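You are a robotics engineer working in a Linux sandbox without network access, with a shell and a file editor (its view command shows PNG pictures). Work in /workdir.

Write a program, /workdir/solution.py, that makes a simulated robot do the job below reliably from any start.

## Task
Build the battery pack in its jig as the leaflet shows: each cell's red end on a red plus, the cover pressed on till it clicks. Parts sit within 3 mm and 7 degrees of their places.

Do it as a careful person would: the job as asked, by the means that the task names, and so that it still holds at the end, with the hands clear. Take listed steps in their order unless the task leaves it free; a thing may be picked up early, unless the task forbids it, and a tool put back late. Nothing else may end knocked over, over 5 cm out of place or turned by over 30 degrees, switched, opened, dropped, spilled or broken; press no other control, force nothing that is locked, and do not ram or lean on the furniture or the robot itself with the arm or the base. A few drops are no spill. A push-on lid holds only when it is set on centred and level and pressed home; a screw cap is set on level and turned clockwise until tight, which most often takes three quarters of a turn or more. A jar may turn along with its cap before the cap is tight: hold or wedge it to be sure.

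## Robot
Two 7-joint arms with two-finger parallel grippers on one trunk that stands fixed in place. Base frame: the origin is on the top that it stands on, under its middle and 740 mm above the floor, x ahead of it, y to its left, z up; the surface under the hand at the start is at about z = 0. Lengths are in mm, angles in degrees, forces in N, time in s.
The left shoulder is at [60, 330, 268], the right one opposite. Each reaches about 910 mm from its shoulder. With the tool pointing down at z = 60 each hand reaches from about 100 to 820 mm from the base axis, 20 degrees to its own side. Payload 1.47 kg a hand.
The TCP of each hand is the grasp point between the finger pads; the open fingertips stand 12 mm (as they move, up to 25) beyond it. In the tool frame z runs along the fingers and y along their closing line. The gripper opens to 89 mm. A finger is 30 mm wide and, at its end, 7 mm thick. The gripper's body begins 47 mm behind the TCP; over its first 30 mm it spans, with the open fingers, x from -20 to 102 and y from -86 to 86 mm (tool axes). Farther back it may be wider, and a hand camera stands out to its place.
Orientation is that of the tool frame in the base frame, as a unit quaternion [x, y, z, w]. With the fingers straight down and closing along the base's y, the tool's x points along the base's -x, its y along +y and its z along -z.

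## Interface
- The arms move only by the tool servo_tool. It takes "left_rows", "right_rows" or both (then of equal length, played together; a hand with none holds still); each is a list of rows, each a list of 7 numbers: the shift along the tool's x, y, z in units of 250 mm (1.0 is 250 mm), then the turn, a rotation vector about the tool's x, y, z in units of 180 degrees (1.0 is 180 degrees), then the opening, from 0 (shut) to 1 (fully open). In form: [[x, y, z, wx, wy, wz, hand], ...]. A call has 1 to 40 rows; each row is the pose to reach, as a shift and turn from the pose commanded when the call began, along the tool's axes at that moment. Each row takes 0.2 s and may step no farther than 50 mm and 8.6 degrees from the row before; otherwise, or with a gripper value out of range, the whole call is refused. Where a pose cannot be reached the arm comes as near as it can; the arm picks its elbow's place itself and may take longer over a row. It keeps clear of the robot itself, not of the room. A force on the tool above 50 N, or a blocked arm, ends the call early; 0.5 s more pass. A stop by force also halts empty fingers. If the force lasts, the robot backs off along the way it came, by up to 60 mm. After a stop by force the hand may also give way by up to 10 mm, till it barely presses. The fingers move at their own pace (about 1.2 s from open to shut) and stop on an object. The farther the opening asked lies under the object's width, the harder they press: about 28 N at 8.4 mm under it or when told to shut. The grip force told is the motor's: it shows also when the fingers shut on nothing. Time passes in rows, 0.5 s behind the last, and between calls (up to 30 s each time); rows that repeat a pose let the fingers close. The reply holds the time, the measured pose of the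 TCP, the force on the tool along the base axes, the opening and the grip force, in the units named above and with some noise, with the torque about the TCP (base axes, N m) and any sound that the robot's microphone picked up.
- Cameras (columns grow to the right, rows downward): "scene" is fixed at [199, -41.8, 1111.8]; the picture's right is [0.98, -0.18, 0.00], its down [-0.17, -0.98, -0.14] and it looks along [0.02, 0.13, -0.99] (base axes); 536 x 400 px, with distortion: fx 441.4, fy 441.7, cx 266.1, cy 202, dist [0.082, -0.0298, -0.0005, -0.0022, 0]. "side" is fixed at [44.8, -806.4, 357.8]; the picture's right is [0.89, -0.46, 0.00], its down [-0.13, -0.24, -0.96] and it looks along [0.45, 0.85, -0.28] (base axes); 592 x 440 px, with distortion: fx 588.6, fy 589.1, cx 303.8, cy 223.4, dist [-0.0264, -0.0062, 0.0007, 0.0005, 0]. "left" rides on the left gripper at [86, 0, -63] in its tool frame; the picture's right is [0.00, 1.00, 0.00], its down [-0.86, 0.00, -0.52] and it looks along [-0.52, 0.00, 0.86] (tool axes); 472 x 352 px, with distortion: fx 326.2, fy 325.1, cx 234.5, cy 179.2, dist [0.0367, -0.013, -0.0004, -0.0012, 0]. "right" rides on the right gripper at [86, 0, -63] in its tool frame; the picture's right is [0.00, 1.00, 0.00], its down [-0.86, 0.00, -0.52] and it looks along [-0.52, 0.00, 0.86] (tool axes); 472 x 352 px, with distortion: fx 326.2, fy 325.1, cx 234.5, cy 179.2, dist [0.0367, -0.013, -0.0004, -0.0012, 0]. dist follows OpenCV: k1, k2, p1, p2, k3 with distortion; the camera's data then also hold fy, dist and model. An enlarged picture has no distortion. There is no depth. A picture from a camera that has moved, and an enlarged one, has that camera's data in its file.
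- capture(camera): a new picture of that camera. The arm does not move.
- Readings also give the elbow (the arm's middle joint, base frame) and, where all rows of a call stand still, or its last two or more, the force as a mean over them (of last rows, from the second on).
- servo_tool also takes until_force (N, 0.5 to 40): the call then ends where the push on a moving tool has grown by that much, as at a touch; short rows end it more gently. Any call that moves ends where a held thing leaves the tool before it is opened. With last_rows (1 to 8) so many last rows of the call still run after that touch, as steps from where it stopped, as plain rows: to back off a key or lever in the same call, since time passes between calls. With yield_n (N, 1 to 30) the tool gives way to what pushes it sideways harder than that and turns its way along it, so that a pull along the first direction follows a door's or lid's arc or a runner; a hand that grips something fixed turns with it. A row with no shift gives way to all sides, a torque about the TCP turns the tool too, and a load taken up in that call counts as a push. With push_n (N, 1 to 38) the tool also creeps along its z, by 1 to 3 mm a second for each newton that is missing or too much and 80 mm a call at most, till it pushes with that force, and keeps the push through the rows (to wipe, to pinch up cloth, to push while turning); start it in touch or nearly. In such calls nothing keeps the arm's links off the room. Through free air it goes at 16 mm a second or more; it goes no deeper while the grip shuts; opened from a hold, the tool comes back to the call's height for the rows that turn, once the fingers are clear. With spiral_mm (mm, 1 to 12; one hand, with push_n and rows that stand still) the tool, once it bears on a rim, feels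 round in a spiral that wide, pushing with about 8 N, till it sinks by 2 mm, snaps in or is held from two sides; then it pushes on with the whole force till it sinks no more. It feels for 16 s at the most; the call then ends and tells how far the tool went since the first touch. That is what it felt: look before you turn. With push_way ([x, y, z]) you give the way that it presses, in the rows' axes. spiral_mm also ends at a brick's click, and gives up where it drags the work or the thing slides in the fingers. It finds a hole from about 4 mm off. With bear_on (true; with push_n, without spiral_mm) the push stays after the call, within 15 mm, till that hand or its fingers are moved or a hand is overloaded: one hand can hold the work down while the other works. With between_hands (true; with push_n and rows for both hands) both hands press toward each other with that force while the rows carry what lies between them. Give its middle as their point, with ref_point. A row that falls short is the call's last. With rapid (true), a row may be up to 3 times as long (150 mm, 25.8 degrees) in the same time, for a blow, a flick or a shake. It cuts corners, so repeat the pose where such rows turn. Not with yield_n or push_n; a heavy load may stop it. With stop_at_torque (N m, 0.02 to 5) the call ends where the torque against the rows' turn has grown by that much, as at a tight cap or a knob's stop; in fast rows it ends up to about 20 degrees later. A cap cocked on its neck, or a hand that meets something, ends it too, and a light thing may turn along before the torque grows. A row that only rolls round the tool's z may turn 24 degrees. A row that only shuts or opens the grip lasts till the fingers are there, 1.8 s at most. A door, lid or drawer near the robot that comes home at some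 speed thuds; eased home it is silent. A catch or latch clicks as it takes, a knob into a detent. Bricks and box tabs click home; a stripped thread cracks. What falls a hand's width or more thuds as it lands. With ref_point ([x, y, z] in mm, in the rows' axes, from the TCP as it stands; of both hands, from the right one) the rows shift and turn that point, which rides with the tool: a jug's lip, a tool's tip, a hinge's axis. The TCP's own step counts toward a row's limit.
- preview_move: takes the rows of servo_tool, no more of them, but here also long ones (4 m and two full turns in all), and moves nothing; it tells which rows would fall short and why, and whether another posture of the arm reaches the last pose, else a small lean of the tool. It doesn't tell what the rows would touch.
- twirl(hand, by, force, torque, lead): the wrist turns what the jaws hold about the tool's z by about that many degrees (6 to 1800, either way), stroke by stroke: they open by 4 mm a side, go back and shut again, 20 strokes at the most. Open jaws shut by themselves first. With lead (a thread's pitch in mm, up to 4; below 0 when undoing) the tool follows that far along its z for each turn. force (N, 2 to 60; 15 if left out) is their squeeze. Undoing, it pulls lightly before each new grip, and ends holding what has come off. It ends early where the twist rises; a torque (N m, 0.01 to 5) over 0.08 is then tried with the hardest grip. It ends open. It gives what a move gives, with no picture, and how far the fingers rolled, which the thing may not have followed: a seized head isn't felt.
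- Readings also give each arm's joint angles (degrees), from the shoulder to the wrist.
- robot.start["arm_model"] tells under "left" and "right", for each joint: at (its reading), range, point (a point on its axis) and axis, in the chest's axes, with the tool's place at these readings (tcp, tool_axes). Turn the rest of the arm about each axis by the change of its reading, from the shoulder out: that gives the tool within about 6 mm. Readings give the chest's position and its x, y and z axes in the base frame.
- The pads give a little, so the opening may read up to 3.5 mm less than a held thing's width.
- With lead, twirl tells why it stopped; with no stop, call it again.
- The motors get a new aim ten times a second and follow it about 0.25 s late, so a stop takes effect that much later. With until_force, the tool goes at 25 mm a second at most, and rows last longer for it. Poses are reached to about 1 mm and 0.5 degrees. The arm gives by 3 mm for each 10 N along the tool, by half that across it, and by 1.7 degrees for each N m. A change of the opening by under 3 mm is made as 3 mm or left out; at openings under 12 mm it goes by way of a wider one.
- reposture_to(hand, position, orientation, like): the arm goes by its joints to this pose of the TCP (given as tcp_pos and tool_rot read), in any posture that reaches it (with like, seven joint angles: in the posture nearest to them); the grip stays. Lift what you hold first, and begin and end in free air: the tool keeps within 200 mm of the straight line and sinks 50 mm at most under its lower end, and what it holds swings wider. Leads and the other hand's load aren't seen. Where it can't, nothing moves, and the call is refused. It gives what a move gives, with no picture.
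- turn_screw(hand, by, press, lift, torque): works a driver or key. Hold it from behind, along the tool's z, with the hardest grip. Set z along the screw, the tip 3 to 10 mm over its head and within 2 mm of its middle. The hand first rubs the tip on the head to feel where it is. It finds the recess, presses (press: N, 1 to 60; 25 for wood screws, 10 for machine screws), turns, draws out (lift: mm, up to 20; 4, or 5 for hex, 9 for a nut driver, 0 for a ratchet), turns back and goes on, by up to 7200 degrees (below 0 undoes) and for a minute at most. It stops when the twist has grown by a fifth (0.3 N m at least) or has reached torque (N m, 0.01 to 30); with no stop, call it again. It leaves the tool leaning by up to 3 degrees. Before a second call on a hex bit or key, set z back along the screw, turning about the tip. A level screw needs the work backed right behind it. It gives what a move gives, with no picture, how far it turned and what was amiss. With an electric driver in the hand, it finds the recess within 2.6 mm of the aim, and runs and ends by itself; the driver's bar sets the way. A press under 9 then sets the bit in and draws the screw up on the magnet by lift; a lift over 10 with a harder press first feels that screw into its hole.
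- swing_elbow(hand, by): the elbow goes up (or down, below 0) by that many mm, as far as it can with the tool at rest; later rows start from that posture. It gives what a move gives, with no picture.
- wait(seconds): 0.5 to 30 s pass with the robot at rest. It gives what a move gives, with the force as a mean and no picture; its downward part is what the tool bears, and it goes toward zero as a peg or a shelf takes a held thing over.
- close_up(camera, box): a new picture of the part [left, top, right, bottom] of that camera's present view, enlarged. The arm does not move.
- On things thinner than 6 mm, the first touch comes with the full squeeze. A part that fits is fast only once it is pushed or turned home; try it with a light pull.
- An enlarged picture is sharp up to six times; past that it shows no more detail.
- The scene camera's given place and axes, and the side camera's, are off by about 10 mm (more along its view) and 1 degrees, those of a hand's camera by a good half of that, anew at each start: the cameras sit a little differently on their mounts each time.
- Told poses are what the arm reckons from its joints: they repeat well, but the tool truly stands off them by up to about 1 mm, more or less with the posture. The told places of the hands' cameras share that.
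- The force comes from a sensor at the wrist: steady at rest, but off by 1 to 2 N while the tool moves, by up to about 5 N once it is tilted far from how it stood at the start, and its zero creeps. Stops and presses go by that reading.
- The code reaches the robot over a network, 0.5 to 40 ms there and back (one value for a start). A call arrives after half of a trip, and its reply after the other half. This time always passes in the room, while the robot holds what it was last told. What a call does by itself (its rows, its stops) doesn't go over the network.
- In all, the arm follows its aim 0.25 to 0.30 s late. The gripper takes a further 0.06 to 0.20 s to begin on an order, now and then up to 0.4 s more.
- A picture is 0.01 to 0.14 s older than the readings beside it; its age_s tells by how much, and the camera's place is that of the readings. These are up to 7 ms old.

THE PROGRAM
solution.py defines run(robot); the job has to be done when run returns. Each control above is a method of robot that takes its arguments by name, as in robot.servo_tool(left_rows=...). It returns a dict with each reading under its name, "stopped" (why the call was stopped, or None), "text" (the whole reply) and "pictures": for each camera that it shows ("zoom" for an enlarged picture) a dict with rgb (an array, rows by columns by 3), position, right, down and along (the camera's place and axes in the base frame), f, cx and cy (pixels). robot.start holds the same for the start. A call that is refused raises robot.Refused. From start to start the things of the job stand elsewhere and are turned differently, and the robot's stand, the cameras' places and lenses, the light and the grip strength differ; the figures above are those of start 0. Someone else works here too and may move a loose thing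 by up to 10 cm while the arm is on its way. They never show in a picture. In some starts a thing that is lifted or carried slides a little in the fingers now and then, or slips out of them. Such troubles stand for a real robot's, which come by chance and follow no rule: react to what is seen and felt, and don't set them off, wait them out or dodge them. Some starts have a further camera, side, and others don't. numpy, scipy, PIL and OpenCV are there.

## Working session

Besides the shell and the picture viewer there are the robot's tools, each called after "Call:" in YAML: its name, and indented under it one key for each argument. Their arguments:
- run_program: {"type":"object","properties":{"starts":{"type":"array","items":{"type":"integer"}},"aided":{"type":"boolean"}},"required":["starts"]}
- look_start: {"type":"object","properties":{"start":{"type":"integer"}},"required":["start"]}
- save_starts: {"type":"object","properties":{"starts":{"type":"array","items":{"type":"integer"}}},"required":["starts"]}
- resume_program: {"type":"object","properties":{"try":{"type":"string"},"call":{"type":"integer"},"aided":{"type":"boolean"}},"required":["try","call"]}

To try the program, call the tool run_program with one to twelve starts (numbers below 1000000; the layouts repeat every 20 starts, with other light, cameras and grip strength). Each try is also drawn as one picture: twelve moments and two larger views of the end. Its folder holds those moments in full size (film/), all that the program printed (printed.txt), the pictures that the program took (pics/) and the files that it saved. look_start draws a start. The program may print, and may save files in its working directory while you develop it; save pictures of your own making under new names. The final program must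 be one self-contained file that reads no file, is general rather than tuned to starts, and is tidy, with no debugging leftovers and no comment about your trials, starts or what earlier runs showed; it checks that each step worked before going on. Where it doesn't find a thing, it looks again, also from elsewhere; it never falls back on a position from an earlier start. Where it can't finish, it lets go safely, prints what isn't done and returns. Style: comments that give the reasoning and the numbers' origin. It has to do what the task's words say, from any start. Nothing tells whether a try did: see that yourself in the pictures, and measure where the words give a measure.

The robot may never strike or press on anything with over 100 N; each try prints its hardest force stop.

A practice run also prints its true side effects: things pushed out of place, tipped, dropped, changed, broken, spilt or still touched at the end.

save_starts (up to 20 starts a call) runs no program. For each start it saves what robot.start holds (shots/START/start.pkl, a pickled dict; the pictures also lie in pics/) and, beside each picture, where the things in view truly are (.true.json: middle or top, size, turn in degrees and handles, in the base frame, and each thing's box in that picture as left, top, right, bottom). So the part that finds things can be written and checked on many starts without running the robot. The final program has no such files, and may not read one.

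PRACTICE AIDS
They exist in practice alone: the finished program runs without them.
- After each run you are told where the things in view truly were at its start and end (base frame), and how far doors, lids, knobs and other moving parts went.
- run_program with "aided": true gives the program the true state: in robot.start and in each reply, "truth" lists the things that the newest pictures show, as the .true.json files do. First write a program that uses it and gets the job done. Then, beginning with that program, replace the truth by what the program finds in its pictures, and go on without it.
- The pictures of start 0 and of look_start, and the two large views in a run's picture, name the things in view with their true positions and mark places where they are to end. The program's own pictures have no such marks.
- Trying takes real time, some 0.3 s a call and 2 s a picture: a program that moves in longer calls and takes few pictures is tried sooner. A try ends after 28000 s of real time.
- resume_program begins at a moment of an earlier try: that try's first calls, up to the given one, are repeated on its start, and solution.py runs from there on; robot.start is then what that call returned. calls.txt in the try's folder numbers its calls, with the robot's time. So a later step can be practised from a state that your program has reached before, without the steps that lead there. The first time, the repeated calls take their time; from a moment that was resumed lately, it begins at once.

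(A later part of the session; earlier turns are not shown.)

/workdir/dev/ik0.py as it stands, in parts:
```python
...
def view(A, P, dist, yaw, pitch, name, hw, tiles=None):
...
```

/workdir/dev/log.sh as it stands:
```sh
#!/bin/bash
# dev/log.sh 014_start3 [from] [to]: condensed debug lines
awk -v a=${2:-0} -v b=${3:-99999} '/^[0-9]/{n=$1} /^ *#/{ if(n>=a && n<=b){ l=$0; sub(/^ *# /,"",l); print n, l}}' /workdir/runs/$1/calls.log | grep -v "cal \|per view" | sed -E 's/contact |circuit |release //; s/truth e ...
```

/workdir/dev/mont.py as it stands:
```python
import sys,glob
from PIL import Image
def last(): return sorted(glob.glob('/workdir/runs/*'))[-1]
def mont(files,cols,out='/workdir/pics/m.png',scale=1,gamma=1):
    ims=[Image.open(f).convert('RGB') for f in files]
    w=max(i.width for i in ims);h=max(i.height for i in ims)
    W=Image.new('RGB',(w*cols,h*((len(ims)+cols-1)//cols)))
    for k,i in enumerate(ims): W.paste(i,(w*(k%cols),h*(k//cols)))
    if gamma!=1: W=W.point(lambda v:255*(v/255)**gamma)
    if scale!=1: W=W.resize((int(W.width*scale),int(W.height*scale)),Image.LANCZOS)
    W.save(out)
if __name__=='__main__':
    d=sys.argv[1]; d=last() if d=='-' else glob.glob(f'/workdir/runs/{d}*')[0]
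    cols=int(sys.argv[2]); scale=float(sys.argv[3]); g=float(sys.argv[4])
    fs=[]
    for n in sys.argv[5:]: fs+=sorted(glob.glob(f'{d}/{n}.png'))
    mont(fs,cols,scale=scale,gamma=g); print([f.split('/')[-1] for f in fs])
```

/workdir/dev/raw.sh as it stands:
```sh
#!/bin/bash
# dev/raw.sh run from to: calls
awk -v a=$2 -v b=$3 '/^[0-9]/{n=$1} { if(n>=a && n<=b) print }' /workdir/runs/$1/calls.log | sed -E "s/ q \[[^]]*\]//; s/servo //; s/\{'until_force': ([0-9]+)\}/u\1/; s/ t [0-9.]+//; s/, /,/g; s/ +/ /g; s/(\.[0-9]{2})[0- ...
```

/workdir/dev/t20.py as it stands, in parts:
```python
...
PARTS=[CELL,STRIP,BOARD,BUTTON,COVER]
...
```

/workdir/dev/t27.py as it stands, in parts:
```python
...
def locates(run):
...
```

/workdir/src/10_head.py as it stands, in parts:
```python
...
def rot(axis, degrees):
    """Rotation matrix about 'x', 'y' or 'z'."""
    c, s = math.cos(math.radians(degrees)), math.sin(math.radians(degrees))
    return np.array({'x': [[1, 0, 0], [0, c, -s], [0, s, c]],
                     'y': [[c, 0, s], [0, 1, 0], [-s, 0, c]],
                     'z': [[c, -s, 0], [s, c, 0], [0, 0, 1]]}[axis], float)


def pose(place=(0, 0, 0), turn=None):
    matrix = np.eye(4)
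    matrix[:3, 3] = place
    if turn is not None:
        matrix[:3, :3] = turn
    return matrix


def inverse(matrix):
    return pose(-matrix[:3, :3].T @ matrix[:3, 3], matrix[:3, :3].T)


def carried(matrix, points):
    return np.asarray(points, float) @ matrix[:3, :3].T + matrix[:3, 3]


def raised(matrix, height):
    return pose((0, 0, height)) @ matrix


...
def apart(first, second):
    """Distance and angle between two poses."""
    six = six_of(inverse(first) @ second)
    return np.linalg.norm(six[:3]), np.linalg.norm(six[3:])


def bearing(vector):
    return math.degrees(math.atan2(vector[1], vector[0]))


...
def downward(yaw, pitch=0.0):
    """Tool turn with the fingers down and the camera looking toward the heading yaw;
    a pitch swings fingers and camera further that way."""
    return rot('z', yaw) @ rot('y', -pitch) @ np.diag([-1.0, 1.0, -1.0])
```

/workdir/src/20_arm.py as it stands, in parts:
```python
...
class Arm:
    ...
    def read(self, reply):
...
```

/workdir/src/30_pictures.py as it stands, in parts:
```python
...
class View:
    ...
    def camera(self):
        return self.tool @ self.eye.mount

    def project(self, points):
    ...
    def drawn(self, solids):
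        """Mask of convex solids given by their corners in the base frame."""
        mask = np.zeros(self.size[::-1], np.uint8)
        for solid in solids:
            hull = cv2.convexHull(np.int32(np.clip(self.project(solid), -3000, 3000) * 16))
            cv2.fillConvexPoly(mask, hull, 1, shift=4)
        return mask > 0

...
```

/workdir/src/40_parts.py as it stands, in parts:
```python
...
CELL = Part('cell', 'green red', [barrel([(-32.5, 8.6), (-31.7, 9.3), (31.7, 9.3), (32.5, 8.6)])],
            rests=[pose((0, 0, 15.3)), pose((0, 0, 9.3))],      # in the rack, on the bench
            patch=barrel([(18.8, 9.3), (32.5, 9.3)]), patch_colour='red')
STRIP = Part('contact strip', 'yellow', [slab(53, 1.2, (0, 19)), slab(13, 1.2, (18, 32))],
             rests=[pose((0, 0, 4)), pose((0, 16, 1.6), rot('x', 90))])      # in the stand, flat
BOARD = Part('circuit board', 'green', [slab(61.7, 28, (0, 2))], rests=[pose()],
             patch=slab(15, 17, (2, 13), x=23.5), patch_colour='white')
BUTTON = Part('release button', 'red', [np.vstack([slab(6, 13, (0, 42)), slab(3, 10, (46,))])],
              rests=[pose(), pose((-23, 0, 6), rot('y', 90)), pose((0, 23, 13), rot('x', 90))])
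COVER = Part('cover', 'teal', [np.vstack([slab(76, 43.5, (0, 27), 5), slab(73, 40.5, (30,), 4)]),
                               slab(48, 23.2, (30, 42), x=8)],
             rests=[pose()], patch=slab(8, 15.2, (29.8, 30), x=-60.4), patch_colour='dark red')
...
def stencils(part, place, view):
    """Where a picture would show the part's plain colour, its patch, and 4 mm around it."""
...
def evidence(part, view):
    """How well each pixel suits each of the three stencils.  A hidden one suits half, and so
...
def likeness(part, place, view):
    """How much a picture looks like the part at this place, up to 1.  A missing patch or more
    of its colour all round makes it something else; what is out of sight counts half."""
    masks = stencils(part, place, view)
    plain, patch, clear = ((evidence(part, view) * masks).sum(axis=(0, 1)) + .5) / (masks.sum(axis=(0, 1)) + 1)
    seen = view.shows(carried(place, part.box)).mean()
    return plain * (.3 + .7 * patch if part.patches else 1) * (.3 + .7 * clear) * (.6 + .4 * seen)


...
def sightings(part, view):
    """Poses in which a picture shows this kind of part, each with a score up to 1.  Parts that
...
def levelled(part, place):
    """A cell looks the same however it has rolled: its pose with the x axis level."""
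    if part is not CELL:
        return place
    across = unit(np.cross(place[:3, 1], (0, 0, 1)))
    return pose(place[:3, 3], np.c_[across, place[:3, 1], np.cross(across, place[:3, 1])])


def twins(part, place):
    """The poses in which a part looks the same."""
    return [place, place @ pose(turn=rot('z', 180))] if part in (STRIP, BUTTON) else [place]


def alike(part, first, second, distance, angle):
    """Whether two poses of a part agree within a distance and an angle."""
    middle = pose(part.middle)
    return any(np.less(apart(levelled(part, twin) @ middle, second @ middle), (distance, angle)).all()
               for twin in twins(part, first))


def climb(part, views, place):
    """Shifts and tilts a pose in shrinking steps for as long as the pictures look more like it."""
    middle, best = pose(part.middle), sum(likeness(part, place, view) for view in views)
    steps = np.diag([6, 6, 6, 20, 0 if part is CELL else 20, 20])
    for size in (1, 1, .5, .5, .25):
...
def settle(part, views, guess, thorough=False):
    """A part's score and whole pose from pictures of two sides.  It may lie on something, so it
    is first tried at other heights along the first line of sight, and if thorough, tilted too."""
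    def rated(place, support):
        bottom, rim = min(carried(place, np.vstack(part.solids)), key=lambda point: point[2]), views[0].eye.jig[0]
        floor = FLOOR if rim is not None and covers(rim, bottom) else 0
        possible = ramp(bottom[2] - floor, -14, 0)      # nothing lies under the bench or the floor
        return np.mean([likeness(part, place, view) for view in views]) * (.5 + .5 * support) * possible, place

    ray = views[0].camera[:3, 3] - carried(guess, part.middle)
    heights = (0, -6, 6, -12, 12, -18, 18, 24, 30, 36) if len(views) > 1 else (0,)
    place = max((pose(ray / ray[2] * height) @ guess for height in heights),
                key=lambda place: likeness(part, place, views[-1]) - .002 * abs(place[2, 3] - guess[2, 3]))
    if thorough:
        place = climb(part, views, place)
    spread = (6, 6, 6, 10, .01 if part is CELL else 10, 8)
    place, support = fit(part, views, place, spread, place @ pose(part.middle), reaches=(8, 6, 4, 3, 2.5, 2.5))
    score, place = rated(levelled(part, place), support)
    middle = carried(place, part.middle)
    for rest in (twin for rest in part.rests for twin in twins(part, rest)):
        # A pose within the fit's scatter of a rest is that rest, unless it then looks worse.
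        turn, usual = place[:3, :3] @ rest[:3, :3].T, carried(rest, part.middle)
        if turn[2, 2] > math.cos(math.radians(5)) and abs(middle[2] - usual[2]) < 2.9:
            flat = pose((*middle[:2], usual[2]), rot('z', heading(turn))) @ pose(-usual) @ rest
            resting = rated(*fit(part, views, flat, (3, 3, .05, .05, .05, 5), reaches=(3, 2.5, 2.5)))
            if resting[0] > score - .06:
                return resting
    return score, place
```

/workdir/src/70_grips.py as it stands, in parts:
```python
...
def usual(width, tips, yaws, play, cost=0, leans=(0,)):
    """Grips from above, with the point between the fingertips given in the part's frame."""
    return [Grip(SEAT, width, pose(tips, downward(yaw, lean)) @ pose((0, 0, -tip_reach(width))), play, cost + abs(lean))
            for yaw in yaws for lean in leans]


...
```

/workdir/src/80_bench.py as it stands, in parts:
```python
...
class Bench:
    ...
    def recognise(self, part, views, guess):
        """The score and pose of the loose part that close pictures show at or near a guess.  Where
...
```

View /workdir/pics/m.png

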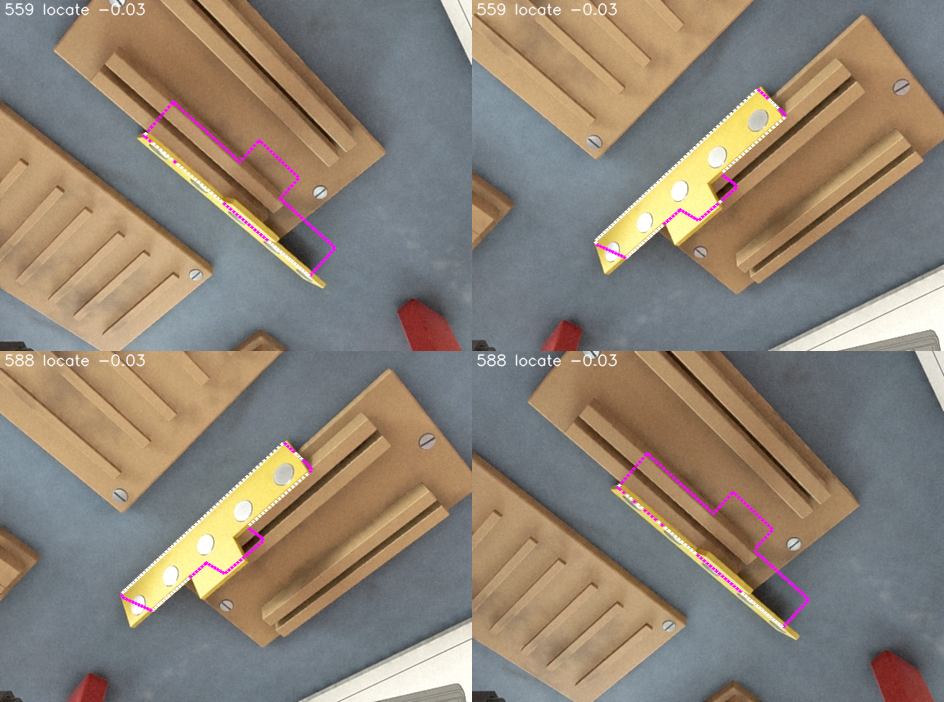

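```bash
cd /workdir && python3 - <<'EOF'
s=open('src/40_parts.py').read()
a=s.index("    ray = views[0].camera[:3, 3] - carried(guess, part.middle)"); b=s.index("    if thorough:\n        place = climb")
s=s[:a]+'''    middle = pose(part.middle)
    rays = [view.camera[:3, 3] - carried(guess, part.middle) for view in views[:1 + thorough]]
    heights = (0, -6, 6, -12, 12, -18, 18, 24, 30, 36) if len(views) > 1 else (0,)
    rolls = range(0, 360, 20) if thorough and part is STRIP else (0,)      # a strip may lean at any angle
    tries = (pose(ray / ray[2] * height) @ guess @ middle @ pose(turn=rot('x', roll)) @ inverse(middle)
             for ray in rays for height in heights for roll in rolls)
    place = max(tries, key=lambda place: np.prod([likeness(part, place, view) + .1 for view in views])
                - .002 * abs((place @ middle - guess @ middle)[2, 3]))
'''+s[b:]
s=s.replace("spread, place @ pose(part.middle), reaches=(8","spread, place @ middle, reaches=(8")
s=s.replace('''    middle = carried(place, part.middle)
    for rest in (twin''','''    centre = carried(place, part.middle)
    for rest in (twin''').replace("abs(middle[2] - usual[2]) < 2.9","abs(centre[2] - usual[2]) < 2.9").replace("pose((*middle[:2], usual[2])","pose((*centre[:2], usual[2])")
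s=s.replace("is first tried at other heights along the first line of sight,","is first tried at other heights along the line of sight,")
open('src/40_parts.py','w').write(s)
EOF
cat > dev/t31.py <<'EOF'
# synthetic tilted parts: t31.py part count seed
exec(open('/workdir/dev/t27.py').read())
import copy
part=[p for p in PARTS if sys.argv[1] in p.name][0]; rng=np.random.default_rng(int(sys.argv[3]))
n,bench,_,vs,guess,old,ts=[e for e in locates('020_start21') if e[0]==559][0]; bench.eye.packed=[]; eye=bench.eye; eye.leaflets=[]
COL={STRIP:((215,180,50),None),CELL:((70,150,85),(190,55,50)),BOARD:((55,110,65),(235,230,220)),BUTTON:((170,50,45),None),COVER:((70,125,125),(25,28,30))}[part]
def render(tool,place,zoom):
    v=copy.copy(vs[0]); v.__dict__.pop('hidden',None); v.tool=tool; v.colours={}; v.layers={}; v.lens=v.lens.copy()
    if zoom:
        px=v.project(carried(place,[part.middle]))[0]; v.lens[:2,2]+=v.size/2-px+rng.normal(0,15,2)
    else: v.lens=eye.whole.lens
    im=np.zeros((352,472,3),np.float32)+np.array((100,116,135))
    im[v.drawn([carried(place,s) for s in part.solids])]=COL[0]
    if part.patches: im[v.drawn([carried(place,s) for s in part.patches])]=COL[1]
    v.rgb=np.uint8(np.clip(cv2.GaussianBlur(im,(0,0),.8)/eye.gains+rng.normal(0,2,im.shape),0,255)); return v
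bad=0; T=0
for k in range(int(sys.argv[2])):
    roll={STRIP:rng.uniform(-110,110),CELL:0,BOARD:rng.uniform(-30,30),BUTTON:rng.uniform(50,130),COVER:rng.uniform(-25,25)}[part]; pitch=rng.uniform(-1,1)*(40 if part is CELL else 20)
    R=rot('z',rng.uniform(0,360))@(rot('x',pitch) if part is CELL else rot('y',pitch)@rot('x',roll))
    if part is BUTTON: R=rot('z',rng.uniform(0,360))@rot('x',roll)@rot('z',rng.choice([0,90])+rng.uniform(-15,15))
    place=pose((400,100,0),R)@pose(-part.middle); place=raised(place,rng.uniform(0,8)-carried(place,np.vstack(part.solids))[:,2].min())
    seen=[e for t in ((270,150,-25),(300,0,15)) for e in sightings(part,render(pose((t[0]+100,t[1],380),downward(0,t[2])),place,0)) if e[0]>.33]
    if not seen: print(k,'UNSEEN roll %.0f pitch %.0f'%(roll,pitch)); continue
    guess=max(seen,key=lambda e:e[0])[1]; yaw=bearing(guess[:3,part.long_axis]) if part is not BUTTON else -81; turns=[(45,135),(45,225),(135,315),(225,315)][rng.integers(4)]
    V=[render(pose(carried(guess,part.middle),downward(yaw+t,0))@pose(-carried(eye.mount,(0,-12,225))),place,1) for t in turns]
    t0=time.time(); sc,pl=bench.recognise(part,V,guess); T+=time.time()-t0
    if not alike(part,pl,levelled(part,place),2,5): bad+=1; print(k,'BAD %.2f roll %.0f pitch %.0f'%(sc,roll,pitch),np.array(min((apart(levelled(part,t)@pose(part.middle),levelled(part,place)@pose(part.middle)) for t in twins(part,pl)),key=lambda e:e[1])),turns)
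print(part.name,'bad',bad,'mean time %.1f'%(T/int(sys.argv[2])))
EOF
python3 dev/t27.py 020_start21 .9 559,588,617; (python3 dev/t31.py strip 20 1 > /tmp/a.txt & (python3 dev/t31.py cell 15 1; python3 dev/t31.py button 15 1;  python3 dev/t31.py board 12 1; python3 dev/t31.py cover 10 1) > /tmp/b.txt; wait; cat /tmp/a.txt /tmp/b.txt)
```

```text
020_start21 559 strip 0.34 [339.  92.  13.] E [ 0.1 -0.1 -0.8] yaw -180 slant 30/31 27s
020_start21 588 strip 0.35 [339.  92.  13.] E [ 0.2  0.  -0.7] yaw -180 slant 30/31 31s
020_start21 617 strip 0.36 [339.  92.  14.] E [ 0.2 -0.1 -0.5] yaw -180 slant 30/31 28sTraceback (most recent call last):
  File "/workdir/dev/t31.py", line 22, in <module>
    seen=[e for t in ((270,150,-25),(300,0,15)) for e in sightings(part,render(pose((t[0]+100,t[1],380),downward(0,t[2])),place,0)) if e[0]>.33]
                                                                        ~~~~~~^^^^^^^^^^^^^^^^^^^^^^^^^^^^^^^^^^^^^^^^^^^^^^^^^^^^
  File "/workdir/dev/t31.py", line 13, in render
    im[v.drawn([carried(place,s) for s in part.solids])]=COL[0]
    ~~^^^^^^^^^^^^^^^^^^^^^^^^^^^^^^^^^^^^^^^^^^^^^^^^^^
IndexError: boolean index did not match indexed array along axis 0; size of axis is 352 but size of corresponding boolean axis is 351
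Traceback (most recent call last):
  File "/workdir/dev/t31.py", line 22, in <module>
    seen=[e for t in ((270,150,-25),(300,0,15)) for e in sightings(part,render(pose((t[0]+100,t[1],380),downward(0,t[2])),place,0)) if e[0]>.33]
                                                                        ~~~~~~^^^^^^^^^^^^^^^^^^^^^^^^^^^^^^^^^^^^^^^^^^^^^^^^^^^^
  File "/workdir/dev/t31.py", line 13, in render
    im[v.drawn([carried(place,s) for s in part.solids])]=COL[0]
    ~~^^^^^^^^^^^^^^^^^^^^^^^^^^^^^^^^^^^^^^^^^^^^^^^^^^
IndexError: boolean index did not match indexed array along axis 0; size of axis is 352 but size of corresponding boolean axis is 351
Traceback (most recent call last):
  File "/workdir/dev/t31.py", line 22, in <module>
    seen=[e for t in ((270,150,-25),(300,0,15)) for e in sightings(part,render(pose((t[0]+100,t[1],380),downward(0,t[2])),place,0)) if e[0]>.33]
                                                                        ~~~~~~^^^^^^^^^^^^^^^^^^^^^^^^^^^^^^^^^^^^^^^^^^^^^^^^^^^^
  File "/workdir/dev/t31.py", line 13, in render
    im[v.drawn([carried(place,s) for s in part.solids])]=COL[0]
    ~~^^^^^^^^^^^^^^^^^^^^^^^^^^^^^^^^^^^^^^^^^^^^^^^^^^
IndexError: boolean index did not match indexed array along axis 0; size of axis is 352 but size of corresponding boolean axis is 351
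Traceback (most recent call last):
  File "/workdir/dev/t31.py", line 22, in <module>
    seen=[e for t in ((270,150,-25),(300,0,15)) for e in sightings(part,render(pose((t[0]+100,t[1],380),downward(0,t[2])),place,0)) if e[0]>.33]
                                                                        ~~~~~~^^^^^^^^^^^^^^^^^^^^^^^^^^^^^^^^^^^^^^^^^^^^^^^^^^^^
  File "/workdir/dev/t31.py", line 13, in render
    im[v.drawn([carried(place,s) for s in part.solids])]=COL[0]
    ~~^^^^^^^^^^^^^^^^^^^^^^^^^^^^^^^^^^^^^^^^^^^^^^^^^^
IndexError: boolean index did not match indexed array along axis 0; size of axis is 352 but size of corresponding boolean axis is 351
Traceback (most recent call last):
  File "/workdir/dev/t31.py", line 22, in <module>
    seen=[e for t in ((270,150,-25),(300,0,15)) for e in sightings(part,render(pose((t[0]+100,t[1],380),downward(0,t[2])),place,0)) if e[0]>.33]
                                                                        ~~~~~~^^^^^^^^^^^^^^^^^^^^^^^^^^^^^^^^^^^^^^^^^^^^^^^^^^^^
  File "/workdir/dev/t31.py", line 13, in render
    im[v.drawn([carried(place,s) for s in part.solids])]=COL[0]
    ~~^^^^^^^^^^^^^^^^^^^^^^^^^^^^^^^^^^^^^^^^^^^^^^^^^^
IndexError: boolean index did not match indexed array along axis 0; size of axis is 352 but size of corresponding boolean axis is 351
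```

```bash
cd /workdir && python3 - <<'EOF'
def sub(p,a,b):
    s=open(p).read(); assert s.count(a)==1,(p,a,s.count(a)); open(p,'w').write(s.replace(a,b))
sub('src/40_parts.py','''    masks = stencils(part, place, view)
    plain, patch, clear = ((evidence(part, view) * masks).sum(axis=(0, 1)) + .5) / (masks.sum(axis=(0, 1)) + 1)
''','''    plain, patch, clear = (cv2.mean(evidence(part, view), mask)[k] if mask.any() else .5
                           for k, mask in enumerate(cv2.split(stencils(part, place, view).view(np.uint8))))
''')
sub('dev/t31.py','np.zeros((352,472,3),np.float32)','np.zeros(v.rgb.shape,np.float32)')
EOF
python3 -m cProfile -s tottime dev/t27.py 020_start21 .9 559 | head -18 | cut -c1-130; (python3 dev/t31.py strip 20 1 > /tmp/a.txt 2>&1 & (python3 dev/t31.py cell 15 1; python3 dev/t31.py button 15 1;  python3 dev/t31.py board 12 1; python3 dev/t31.py cover 10 1) > /tmp/b.txt 2>&1; wait; cat /tmp/a.txt /tmp/b.txt | tail -50)
```

```text
020_start21 559 strip 0.34 [339.  92.  13.] E [ 0.1 -0.1 -0.8] yaw -180 slant 30/31 8s
         1812201 function calls (1795824 primitive calls) in 9.570 seconds

   Ordered by: internal time

   ncalls  tottime  percall  cumtime  percall filename:lineno(function)
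      216    1.985    0.009    1.985    0.009 {matchTemplate}
    81336    1.417    0.000    1.417    0.000 {method 'reduce' of 'numpy.ufunc' objects}
     5120    0.896    0.000    0.896    0.000 {mean}
     2785    0.541    0.000    0.561    0.000 _shape_base_impl.py:676(dstack)
    11656    0.384    0.000    0.811    0.000 <string>:359(project)
     2787    0.334    0.000    0.334    0.000 {dilate}
    12576    0.198    0.000    0.267    0.000 _index_tricks_impl.py:344(__getitem__)
     2638    0.191    0.000    0.788    0.000 <string>:380(shows)
    37790    0.182    0.000    0.197    0.000 <string>:48(carried)
        6    0.174    0.029    3.261    0.544 <string>:671(match)
      216    0.158    0.001    0.158    0.001 {warpAffine}
     2783    0.124    0.000    1.892    0.001 <string>:629(stencils)
11 BAD 0.77 roll 44 pitch -1 [ 9.1  38.41] (225, 315)
contact strip bad 1 mean time 3.8
cell bad 0 mean time 1.0
release button bad 0 mean time 2.4
circuit board bad 0 mean time 1.8
cover bad 0 mean time 3.0
```

```bash
cd /workdir && W=130 dev/log.sh 020_start21 93 160 | grep -v "loose\|====="; dev/raw.sh 020_start21 103 106;  dev/raw.sh 020_start21 122 125; W=130 dev/log.sh 020_start22 318 380 | grep -v "loose\|====="; W=170 dev/log.sh 020_start39 478 512 | grep -v "loose\|====="; python3 dev/mont.py 020_start21 3 .9 .8 'fit0100*' 'fit011[0-9]*'
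```

```text
100 locate cell 0.67 E [-0.1 -0.1 0.4] yaw 3.2 tilt 97
100 PRESS
113 locate cell 0.79 E [-0.9 0. 0.1] yaw 3.7 tilt 97
116 grip 0 65 0 4.22 6.78
119 near cell 0.9 [-0.34 0.26 0.05 -0. 0.03 -0.27] E [-0.7 0.4 0.1] yaw 3.4 tilt 97
125 TROUBLE the fingers did not close on the cell
151 locate cell 0.68 E [0. -0.4 0.1] yaw -0.0 tilt 90
158 locate cell -0.05 E [2.2 -18.3 0.8] yaw -8.2 tilt 90
158 NOT THERE the cell is not where it was expected
103 preview every row is in reach
104 u5 [242.5,-43.9,68.6] f [0.6,-0.2,0.1] w 0.0 22.4 
105 u10 [242.5,-43.3,59.8] f [0.3,-0.9,1.5] w 0.0 22.5 stopped in row 14 (right hand): the force on the tool changed by as much as
106 [242.1,-44.3,79.2] f [0.8,-0.9,0.2] w 0.0 22.1 
122 u3 [255.8,-40.7,46.0] f [1.1,-0.7,0.8] w 74.8 0.2 stopped in row 8 (right hand): the force on the tool changed by as much as w
123 [258.2,-39.4,49.7] f [5.1,0.3,4.4] w 56.0 3.3 
124 wait {'seconds': 0.5} [258.2,-39.4,49.6] f [5.0,0.3,4.5] w 56.0 3.4 
125 [258.0,-39.7,49.7] f [0.4,-0.4,0.0] w 75.2 0.1 
 # TROUBLE the fingers did not close on the cell
 # ===== the cell in bay 1
325 locate cell 0.66 E [-0.1 0.2 0.3] yaw -10.3 tilt 82
325 PRESS
338 locate cell 0.66 E [0.4 -0.2 1.] yaw -10.5 tilt 82
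341 grip 0 65 0 3.29 6.56
344 near cell 0.85 [0.25 -0.51 0.05 0. 0.13 1.13] E [-0. -0.6 1.] yaw -9.4 tilt 82
350 TROUBLE the fingers did not close on the cell
376 locate cell 0.66 E [-0.5 -0.2 0.6] yaw 1.0 tilt 90
481 locate strip 0.68 E [0.5 -0.3 -0.9] yaw -0.3 tilt 49
484 grip 1 26 17.5 2.79 0.15
487 near strip 0.71 [-0.4 0.04 -0.04 0.02 -0.06 -0.05] E [0.5 0.1 -0.8] yaw -0.4 tilt 49
494 hand strip 0.38 [-0.4 0.48 -0.02 -0.64 0. -0.2] E [0.8 0.7 -0.8] yaw -0.2 tilt 50
496 ASIDE
496 spots [(-16, [343.0, 280.0, 4.0], 99, 0)]
510 TROUBLE no place was found to put the strip down
['fit0100_006_locate.png', 'fit0100_007_locate.png', 'fit0113_008_locate.png', 'fit0113_009_locate.png', 'fit0119_010_near.png']
```

View /workdir/pics/m.png

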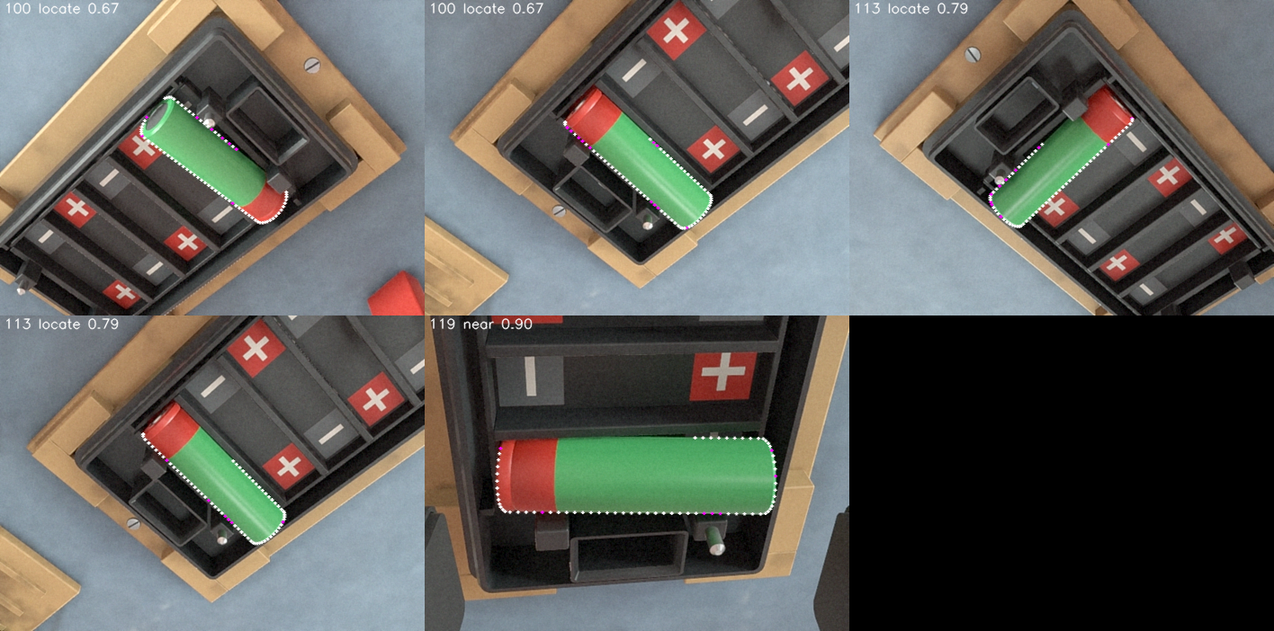

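```bash
cd /workdir && wc -l src/*.py && cat dev/build.sh && cat src/10_head.py src/20_arm.py
```

```text
  104 src/10_head.py
  211 src/20_arm.py
  152 src/30_pictures.py
  319 src/40_parts.py
   82 src/50_jig.py
  127 src/60_room.py
  113 src/70_grips.py
  177 src/80_bench.py
  381 src/90_job.py
 1666 total
#!/bin/bash
# dev/build.sh ["{'strip':2}"] [extra.py]
cd /workdir && (cat src/*.py; echo; echo "_PLAN = ${1:-dict()}"; cat dev/harness.py $2) > solution.py && python3 -m py_compile solution.py && wc -l solution.py
"""Builds the battery pack in its jig, in the leaflet's order.

Three cells, the two cells between them, two contact strips, the circuit board, the
release button, the cover.  The right arm does all of it with its own camera: the bench
stands in a corner, where the left arm has no room for its elbow.

Lengths are in mm, angles in degrees, forces in N; a pose is a 4 x 4 matrix.  Sizes of the
parts were triangulated from enlarged hand-camera pictures and are good to about 0.3 mm.
"""
import functools
import itertools
import math
from collections import namedtuple

import cv2
import numpy as np
from scipy.optimize import least_squares
from scipy.spatial import ConvexHull
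from scipy.spatial.transform import Rotation


class Trouble(Exception):
    """A step went wrong, but may be tried again."""


# ----------------------------------------------------------------------------- geometry

def rot(axis, degrees):
    """Rotation matrix about 'x', 'y' or 'z'."""
    c, s = math.cos(math.radians(degrees)), math.sin(math.radians(degrees))
    return np.array({'x': [[1, 0, 0], [0, c, -s], [0, s, c]],
                     'y': [[c, 0, s], [0, 1, 0], [-s, 0, c]],
                     'z': [[c, -s, 0], [s, c, 0], [0, 0, 1]]}[axis], float)


def pose(place=(0, 0, 0), turn=None):
    matrix = np.eye(4)
    matrix[:3, 3] = place
    if turn is not None:
        matrix[:3, :3] = turn
    return matrix


def inverse(matrix):
    return pose(-matrix[:3, :3].T @ matrix[:3, 3], matrix[:3, :3].T)


def carried(matrix, points):
    return np.asarray(points, float) @ matrix[:3, :3].T + matrix[:3, 3]


def raised(matrix, height):
    return pose((0, 0, height)) @ matrix


def nudge(six):
    """Pose from a shift and a rotation vector."""
    return pose(six[:3], Rotation.from_rotvec(six[3:], degrees=True).as_matrix())


def six_of(matrix):
    return np.r_[matrix[:3, 3], Rotation.from_matrix(matrix[:3, :3]).as_rotvec(degrees=True)]


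def apart(first, second):
    """Distance and angle between two poses."""
    six = six_of(inverse(first) @ second)
    return np.linalg.norm(six[:3]), np.linalg.norm(six[3:])


def bearing(vector):
    return math.degrees(math.atan2(vector[1], vector[0]))


def heading(matrix):
    return bearing(matrix[:, 0])


def slant(matrix):
    """Angle between a pose's z axis and the vertical."""
    return math.degrees(math.acos(min(1.0, abs(matrix[2, 2]))))


def wrap(degrees):
    return (degrees + 180) % 360 - 180


def unit(vector):
    return vector / np.linalg.norm(vector)


def corners(low, high):
    return np.array(list(itertools.product(*zip(low, high))), float)


def bounds(points):
    return points.min(axis=0), points.max(axis=0)


def downward(yaw, pitch=0.0):
    """Tool turn with the fingers down and the camera looking toward the heading yaw;
    a pitch swings fingers and camera further that way."""
    return rot('z', yaw) @ rot('y', -pitch) @ np.diag([-1.0, 1.0, -1.0])


# ---------------------------------------------------------------------------------- arm

FULL_OPENING = 89.0


def tip_reach(opening):
    """How far the fingertips stand beyond the TCP.  They swing on links of 55 mm, which
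    matches touches on the bench at nine openings to 0.3 mm."""
    return 25.2 - 55 + math.sqrt(55 ** 2 - ((opening - 18) / 2) ** 2)


def finger_boxes(opening):
    """Pads, their backing bars and the links, as (low, high) in the tool frame."""
    tip, half = tip_reach(opening), opening / 2
    boxes = []
    for x, inner, outer, back, front in ((16, 0, 6.2, 40, 0), (8, 6, 12.5, 40, 7), (14, 2, 20, 60, 36)):
        boxes.append(((-x, half + inner, tip - back), (x, half + outer, tip - front)))
        boxes.append(((-x, -half - outer, tip - back), (x, -half - inner, tip - front)))
    return boxes


def hand_boxes(opening):
    """The gripper with its camera and the wrist, as (low, high) in the tool frame."""
    half = opening / 2
    return finger_boxes(opening) + [
        ((-10, -half - 42, -77), (10, half + 42, -50)),    # outer links
        ((-22, -50, -150), (22, 50, -47)),                 # body
        ((20, -22, -125), (102, 22, -47)),                 # camera
        ((-60, -16, -125), (-20, 16, -85)),                # the far end of its bracket
        ((-45, -45, -270), (45, 45, -150))]                # wrist


class Kinematics:
    """Closed form for this arm: three joints meet in the shoulder, two in the wrist, and
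    the last axis stands beside the wrist.  The link sizes come from the robot's model."""

    def __init__(self, start, side):
        model = start['arm_model'][side]
        chest = pose(start['chest position'], np.array(start['chest axes']).T)
        moved, points, axes = chest, [], []
        for angle, point, axis in zip(model['at'], model['point'], model['axis']):
            points.append(carried(moved, point))
            axes.append(moved[:3, :3] @ axis)
            to_zero = nudge(np.r_[0, 0, 0, -angle * unit(np.array(axis))])
            moved = moved @ pose(point) @ to_zero @ inverse(pose(point))
        self.shoulder = points[0]
        self.upper, self.fore = points[3] - points[0], points[4] - points[3]
        self.hand = carried(moved, model['tcp']) - points[4]
        self.signs = np.array([np.sign(axis[2 - k % 2]) for k, axis in enumerate(axes)])
        self.limits = np.array(model['range'])
        self.tool = np.diag([-1.0, -1.0, 1.0])      # the tool's axes with all joints at zero

    def forward(self, joints):
        """Tool pose, elbow and wrist."""
        q = joints * self.signs
        turn = rot('z', q[0]) @ rot('y', q[1]) @ rot('z', q[2])
        elbow = self.shoulder + turn @ self.upper
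        turn = turn @ rot('y', q[3])
        wrist = elbow + turn @ self.fore
        turn = turn @ rot('z', q[4]) @ rot('y', q[5])
        return pose(wrist + turn @ self.hand, turn @ rot('z', q[6]) @ self.tool), elbow, wrist

    def postures(self, tool):
        """Joint angles that reach a tool pose, for every 4 degrees of the last joint."""
        def frame(first, second):
            normal = unit(np.cross(first, second))
            return np.c_[unit(first), normal, np.cross(unit(first), normal)]

        def angle(sine, cosine):
            return math.degrees(math.atan2(sine, cosine))

        a, b = np.linalg.norm(self.upper), np.linalg.norm(self.fore)
        straight = angle(*self.upper[::2]) - angle(*self.fore[::2])
        outward = self.tool.T @ tool[:3, :3].T @ np.r_[tool[:2, 3] - self.shoulder[:2], 0]
        flat = -angle(outward[1], outward[0])      # puts the whole arm into one upright plane
        found = []
        for q7 in np.arange(flat % 4 - 176, 176, 4):
            wrist_turn = tool[:3, :3] @ self.tool @ rot('z', -q7)
            span = tool[:3, 3] - wrist_turn @ self.hand - self.shoulder
            bend = (span @ span - a * a - b * b) / (2 * a * b)
            if abs(bend) > 1:
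                continue
            q4 = straight + math.degrees(math.acos(bend))
            own_span, own_axis = self.upper + rot('y', q4) @ self.fore, rot('y', q4)[:, 2]
            # The forearm's axis lies on a cone about the span, and square to joint 6.
            along, hinge = unit(span), wrist_turn[:, 1]
            cone = own_axis @ unit(own_span)
            across = hinge - (hinge @ along) * along
            share = -cone * (hinge @ along) / (math.sqrt(1 - cone ** 2) * np.linalg.norm(across) + 1e-9)
            if abs(share) > 1:
                continue
            for sign in (1, -1):
                aside = share * unit(across) + sign * math.sqrt(1 - share ** 2) * np.cross(along, unit(across))
                turn = frame(along, aside) @ frame(own_span, own_axis).T
                rest = (turn @ rot('y', q4)).T @ wrist_turn
                q5, q6 = angle(-rest[0, 1], rest[1, 1]), angle(-rest[2, 0], rest[2, 2])
                q1, q3 = angle(turn[1, 2], turn[0, 2]), angle(turn[2, 1], -turn[2, 0])
                q2 = angle(math.hypot(turn[0, 2], turn[1, 2]), turn[2, 2])
                for shoulder in ((q1, q2, q3), (wrap(q1 + 180), -q2, wrap(q3 + 180))):
                    joints = np.array([*shoulder, q4, q5, q6, q7]) * self.signs
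                    if self.margins(joints).min() > 2:
                        found.append(joints)
        return found

    def margins(self, joints):
        return np.minimum(joints - self.limits[:, 0], self.limits[:, 1] - joints)


class Arm:
    """One arm: keeps the commanded pose, from which the rows of a call are counted."""

    def __init__(self, robot, side):
        self.robot, self.side = robot, side
        self.kinematics = Kinematics(robot.start, side)
        self.held_width, self.clicked = None, False
        self.read(robot.start)
        self.aim, self.aim_opening = self.tool, FULL_OPENING

    def read(self, reply):
        side = self.side
        self.reply = reply
        self.tool = pose(reply[side + '_tcp_pos'], Rotation.from_quat(reply[side + '_tool_rot']).as_matrix())
        self.joints = np.array(reply[side + '_joint angles'], float)
        self.force = np.array(reply[side + '_force'], float)
        self.opening = float(reply[side + '_gripper_width'])
        self.clicked |= any(sound in str(reply.get('heard')) for sound in ('snap', 'click'))

    def row(self, goal):
        six = six_of(inverse(self.aim) @ goal) / (250, 250, 250, 180, 180, 180)
        return [*six.tolist(), self.aim_opening / FULL_OPENING]

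    def rows_to(self, goal, step):
        six = six_of(inverse(self.aim) @ goal)
        count = max(1, math.ceil(np.linalg.norm(six[:3]) / step), math.ceil(np.linalg.norm(six[3:]) / 8))
        return [self.row(self.aim @ nudge(six * k / count)) for k in range(1, count + 1)]

    def servo(self, rows, **options):
        self.read(self.robot.servo_tool(**{self.side + '_rows': rows}, **options))
        self.check_load()

    def check_load(self):
        """Fingers that shut on by themselves have lost what they held."""
        if self.held_width and (self.opening < self.held_width - 1.6 or 'left the tool' in self.reply['text']):
            self.aim, self.held_width = self.tool, None
            raise Trouble('it slipped out of the fingers')

    def line(self, goal, step=30.0, until=None):
        """Straight move, step mm a row; until is the push that ends it.  True on arrival."""
        origin = self.aim
        step = max(step, apart(origin, goal)[0] / 39)
        self.servo(self.rows_to(goal, step), **({'until_force': until} if until else {}))
        distance, angle = apart(self.tool, goal)
        stopped = self.reply['stopped'] or ''
        if not stopped and distance < 3 and angle < 2:      # thrice the arm's stated scatter
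            self.aim = goal
            return True
        self.aim = self.tool
        if "on the row's line" in stopped:
            way = six_of(inverse(origin) @ goal)
            got = six_of(inverse(origin) @ self.tool)[:3] @ way[:3] / max(way[:3] @ way[:3], 1e-6)
            self.aim = origin @ nudge(way * got)
        return False

    def can_reach(self, goal):
        """Asks the robot whether a straight move would be cut short by a limit or its own body."""
        reply = self.robot.preview_move(**{self.side + '_rows': self.rows_to(goal, 20)})
        return 'would fall short' not in reply['text']

    def set_opening(self, opening):
        self.aim_opening, self.held_width = float(np.clip(opening, 0, FULL_OPENING)), None
        self.servo([self.row(self.aim)])

    def jump(self, joints):
        """Moves along the straight line in joint space.  False if the robot refuses."""
        goal = self.kinematics.forward(joints)[0]
        try:
            self.read(self.robot.reposture_to(
                hand=self.side, position=goal[:3, 3].tolist(), like=joints.tolist(),
                orientation=Rotation.from_matrix(goal[:3, :3]).as_quat().tolist()))
        except self.robot.Refused:
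            return False
        self.aim = goal
        self.check_load()
        if self.reply['stopped']:
            self.aim = self.tool
            raise Trouble('the move was stopped: ' + self.reply['stopped'])
        return True

    def glide(self, joints):
        """The same way at 75 mm/s, so that a load which slips out is not flung.  False if it falls short."""
        def tools(count):
            return [self.kinematics.forward(q)[0] for q in np.linspace(self.joints, joints, count + 1)]

        strides = np.array([apart(*pair) for pair in itertools.pairwise(tools(20))]).max(axis=0) * 20
        path = tools(math.ceil(max(strides / (15, 7))) + 1)[1:]
        for first in range(0, len(path), 24):      # under half a turn a call
            self.servo([self.row(tool) for tool in path[first:first + 24]])
            self.aim = path[first:first + 24][-1]
            if self.reply['stopped']:
                self.aim = self.tool
                raise Trouble('the move was stopped: ' + self.reply['stopped'])
            if apart(self.tool, self.aim)[0] > 5:
                self.aim = self.tool
                return False
        return True

    def rest(self, seconds=0.5):
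        self.read(self.robot.wait(seconds=seconds))
        self.check_load()
```

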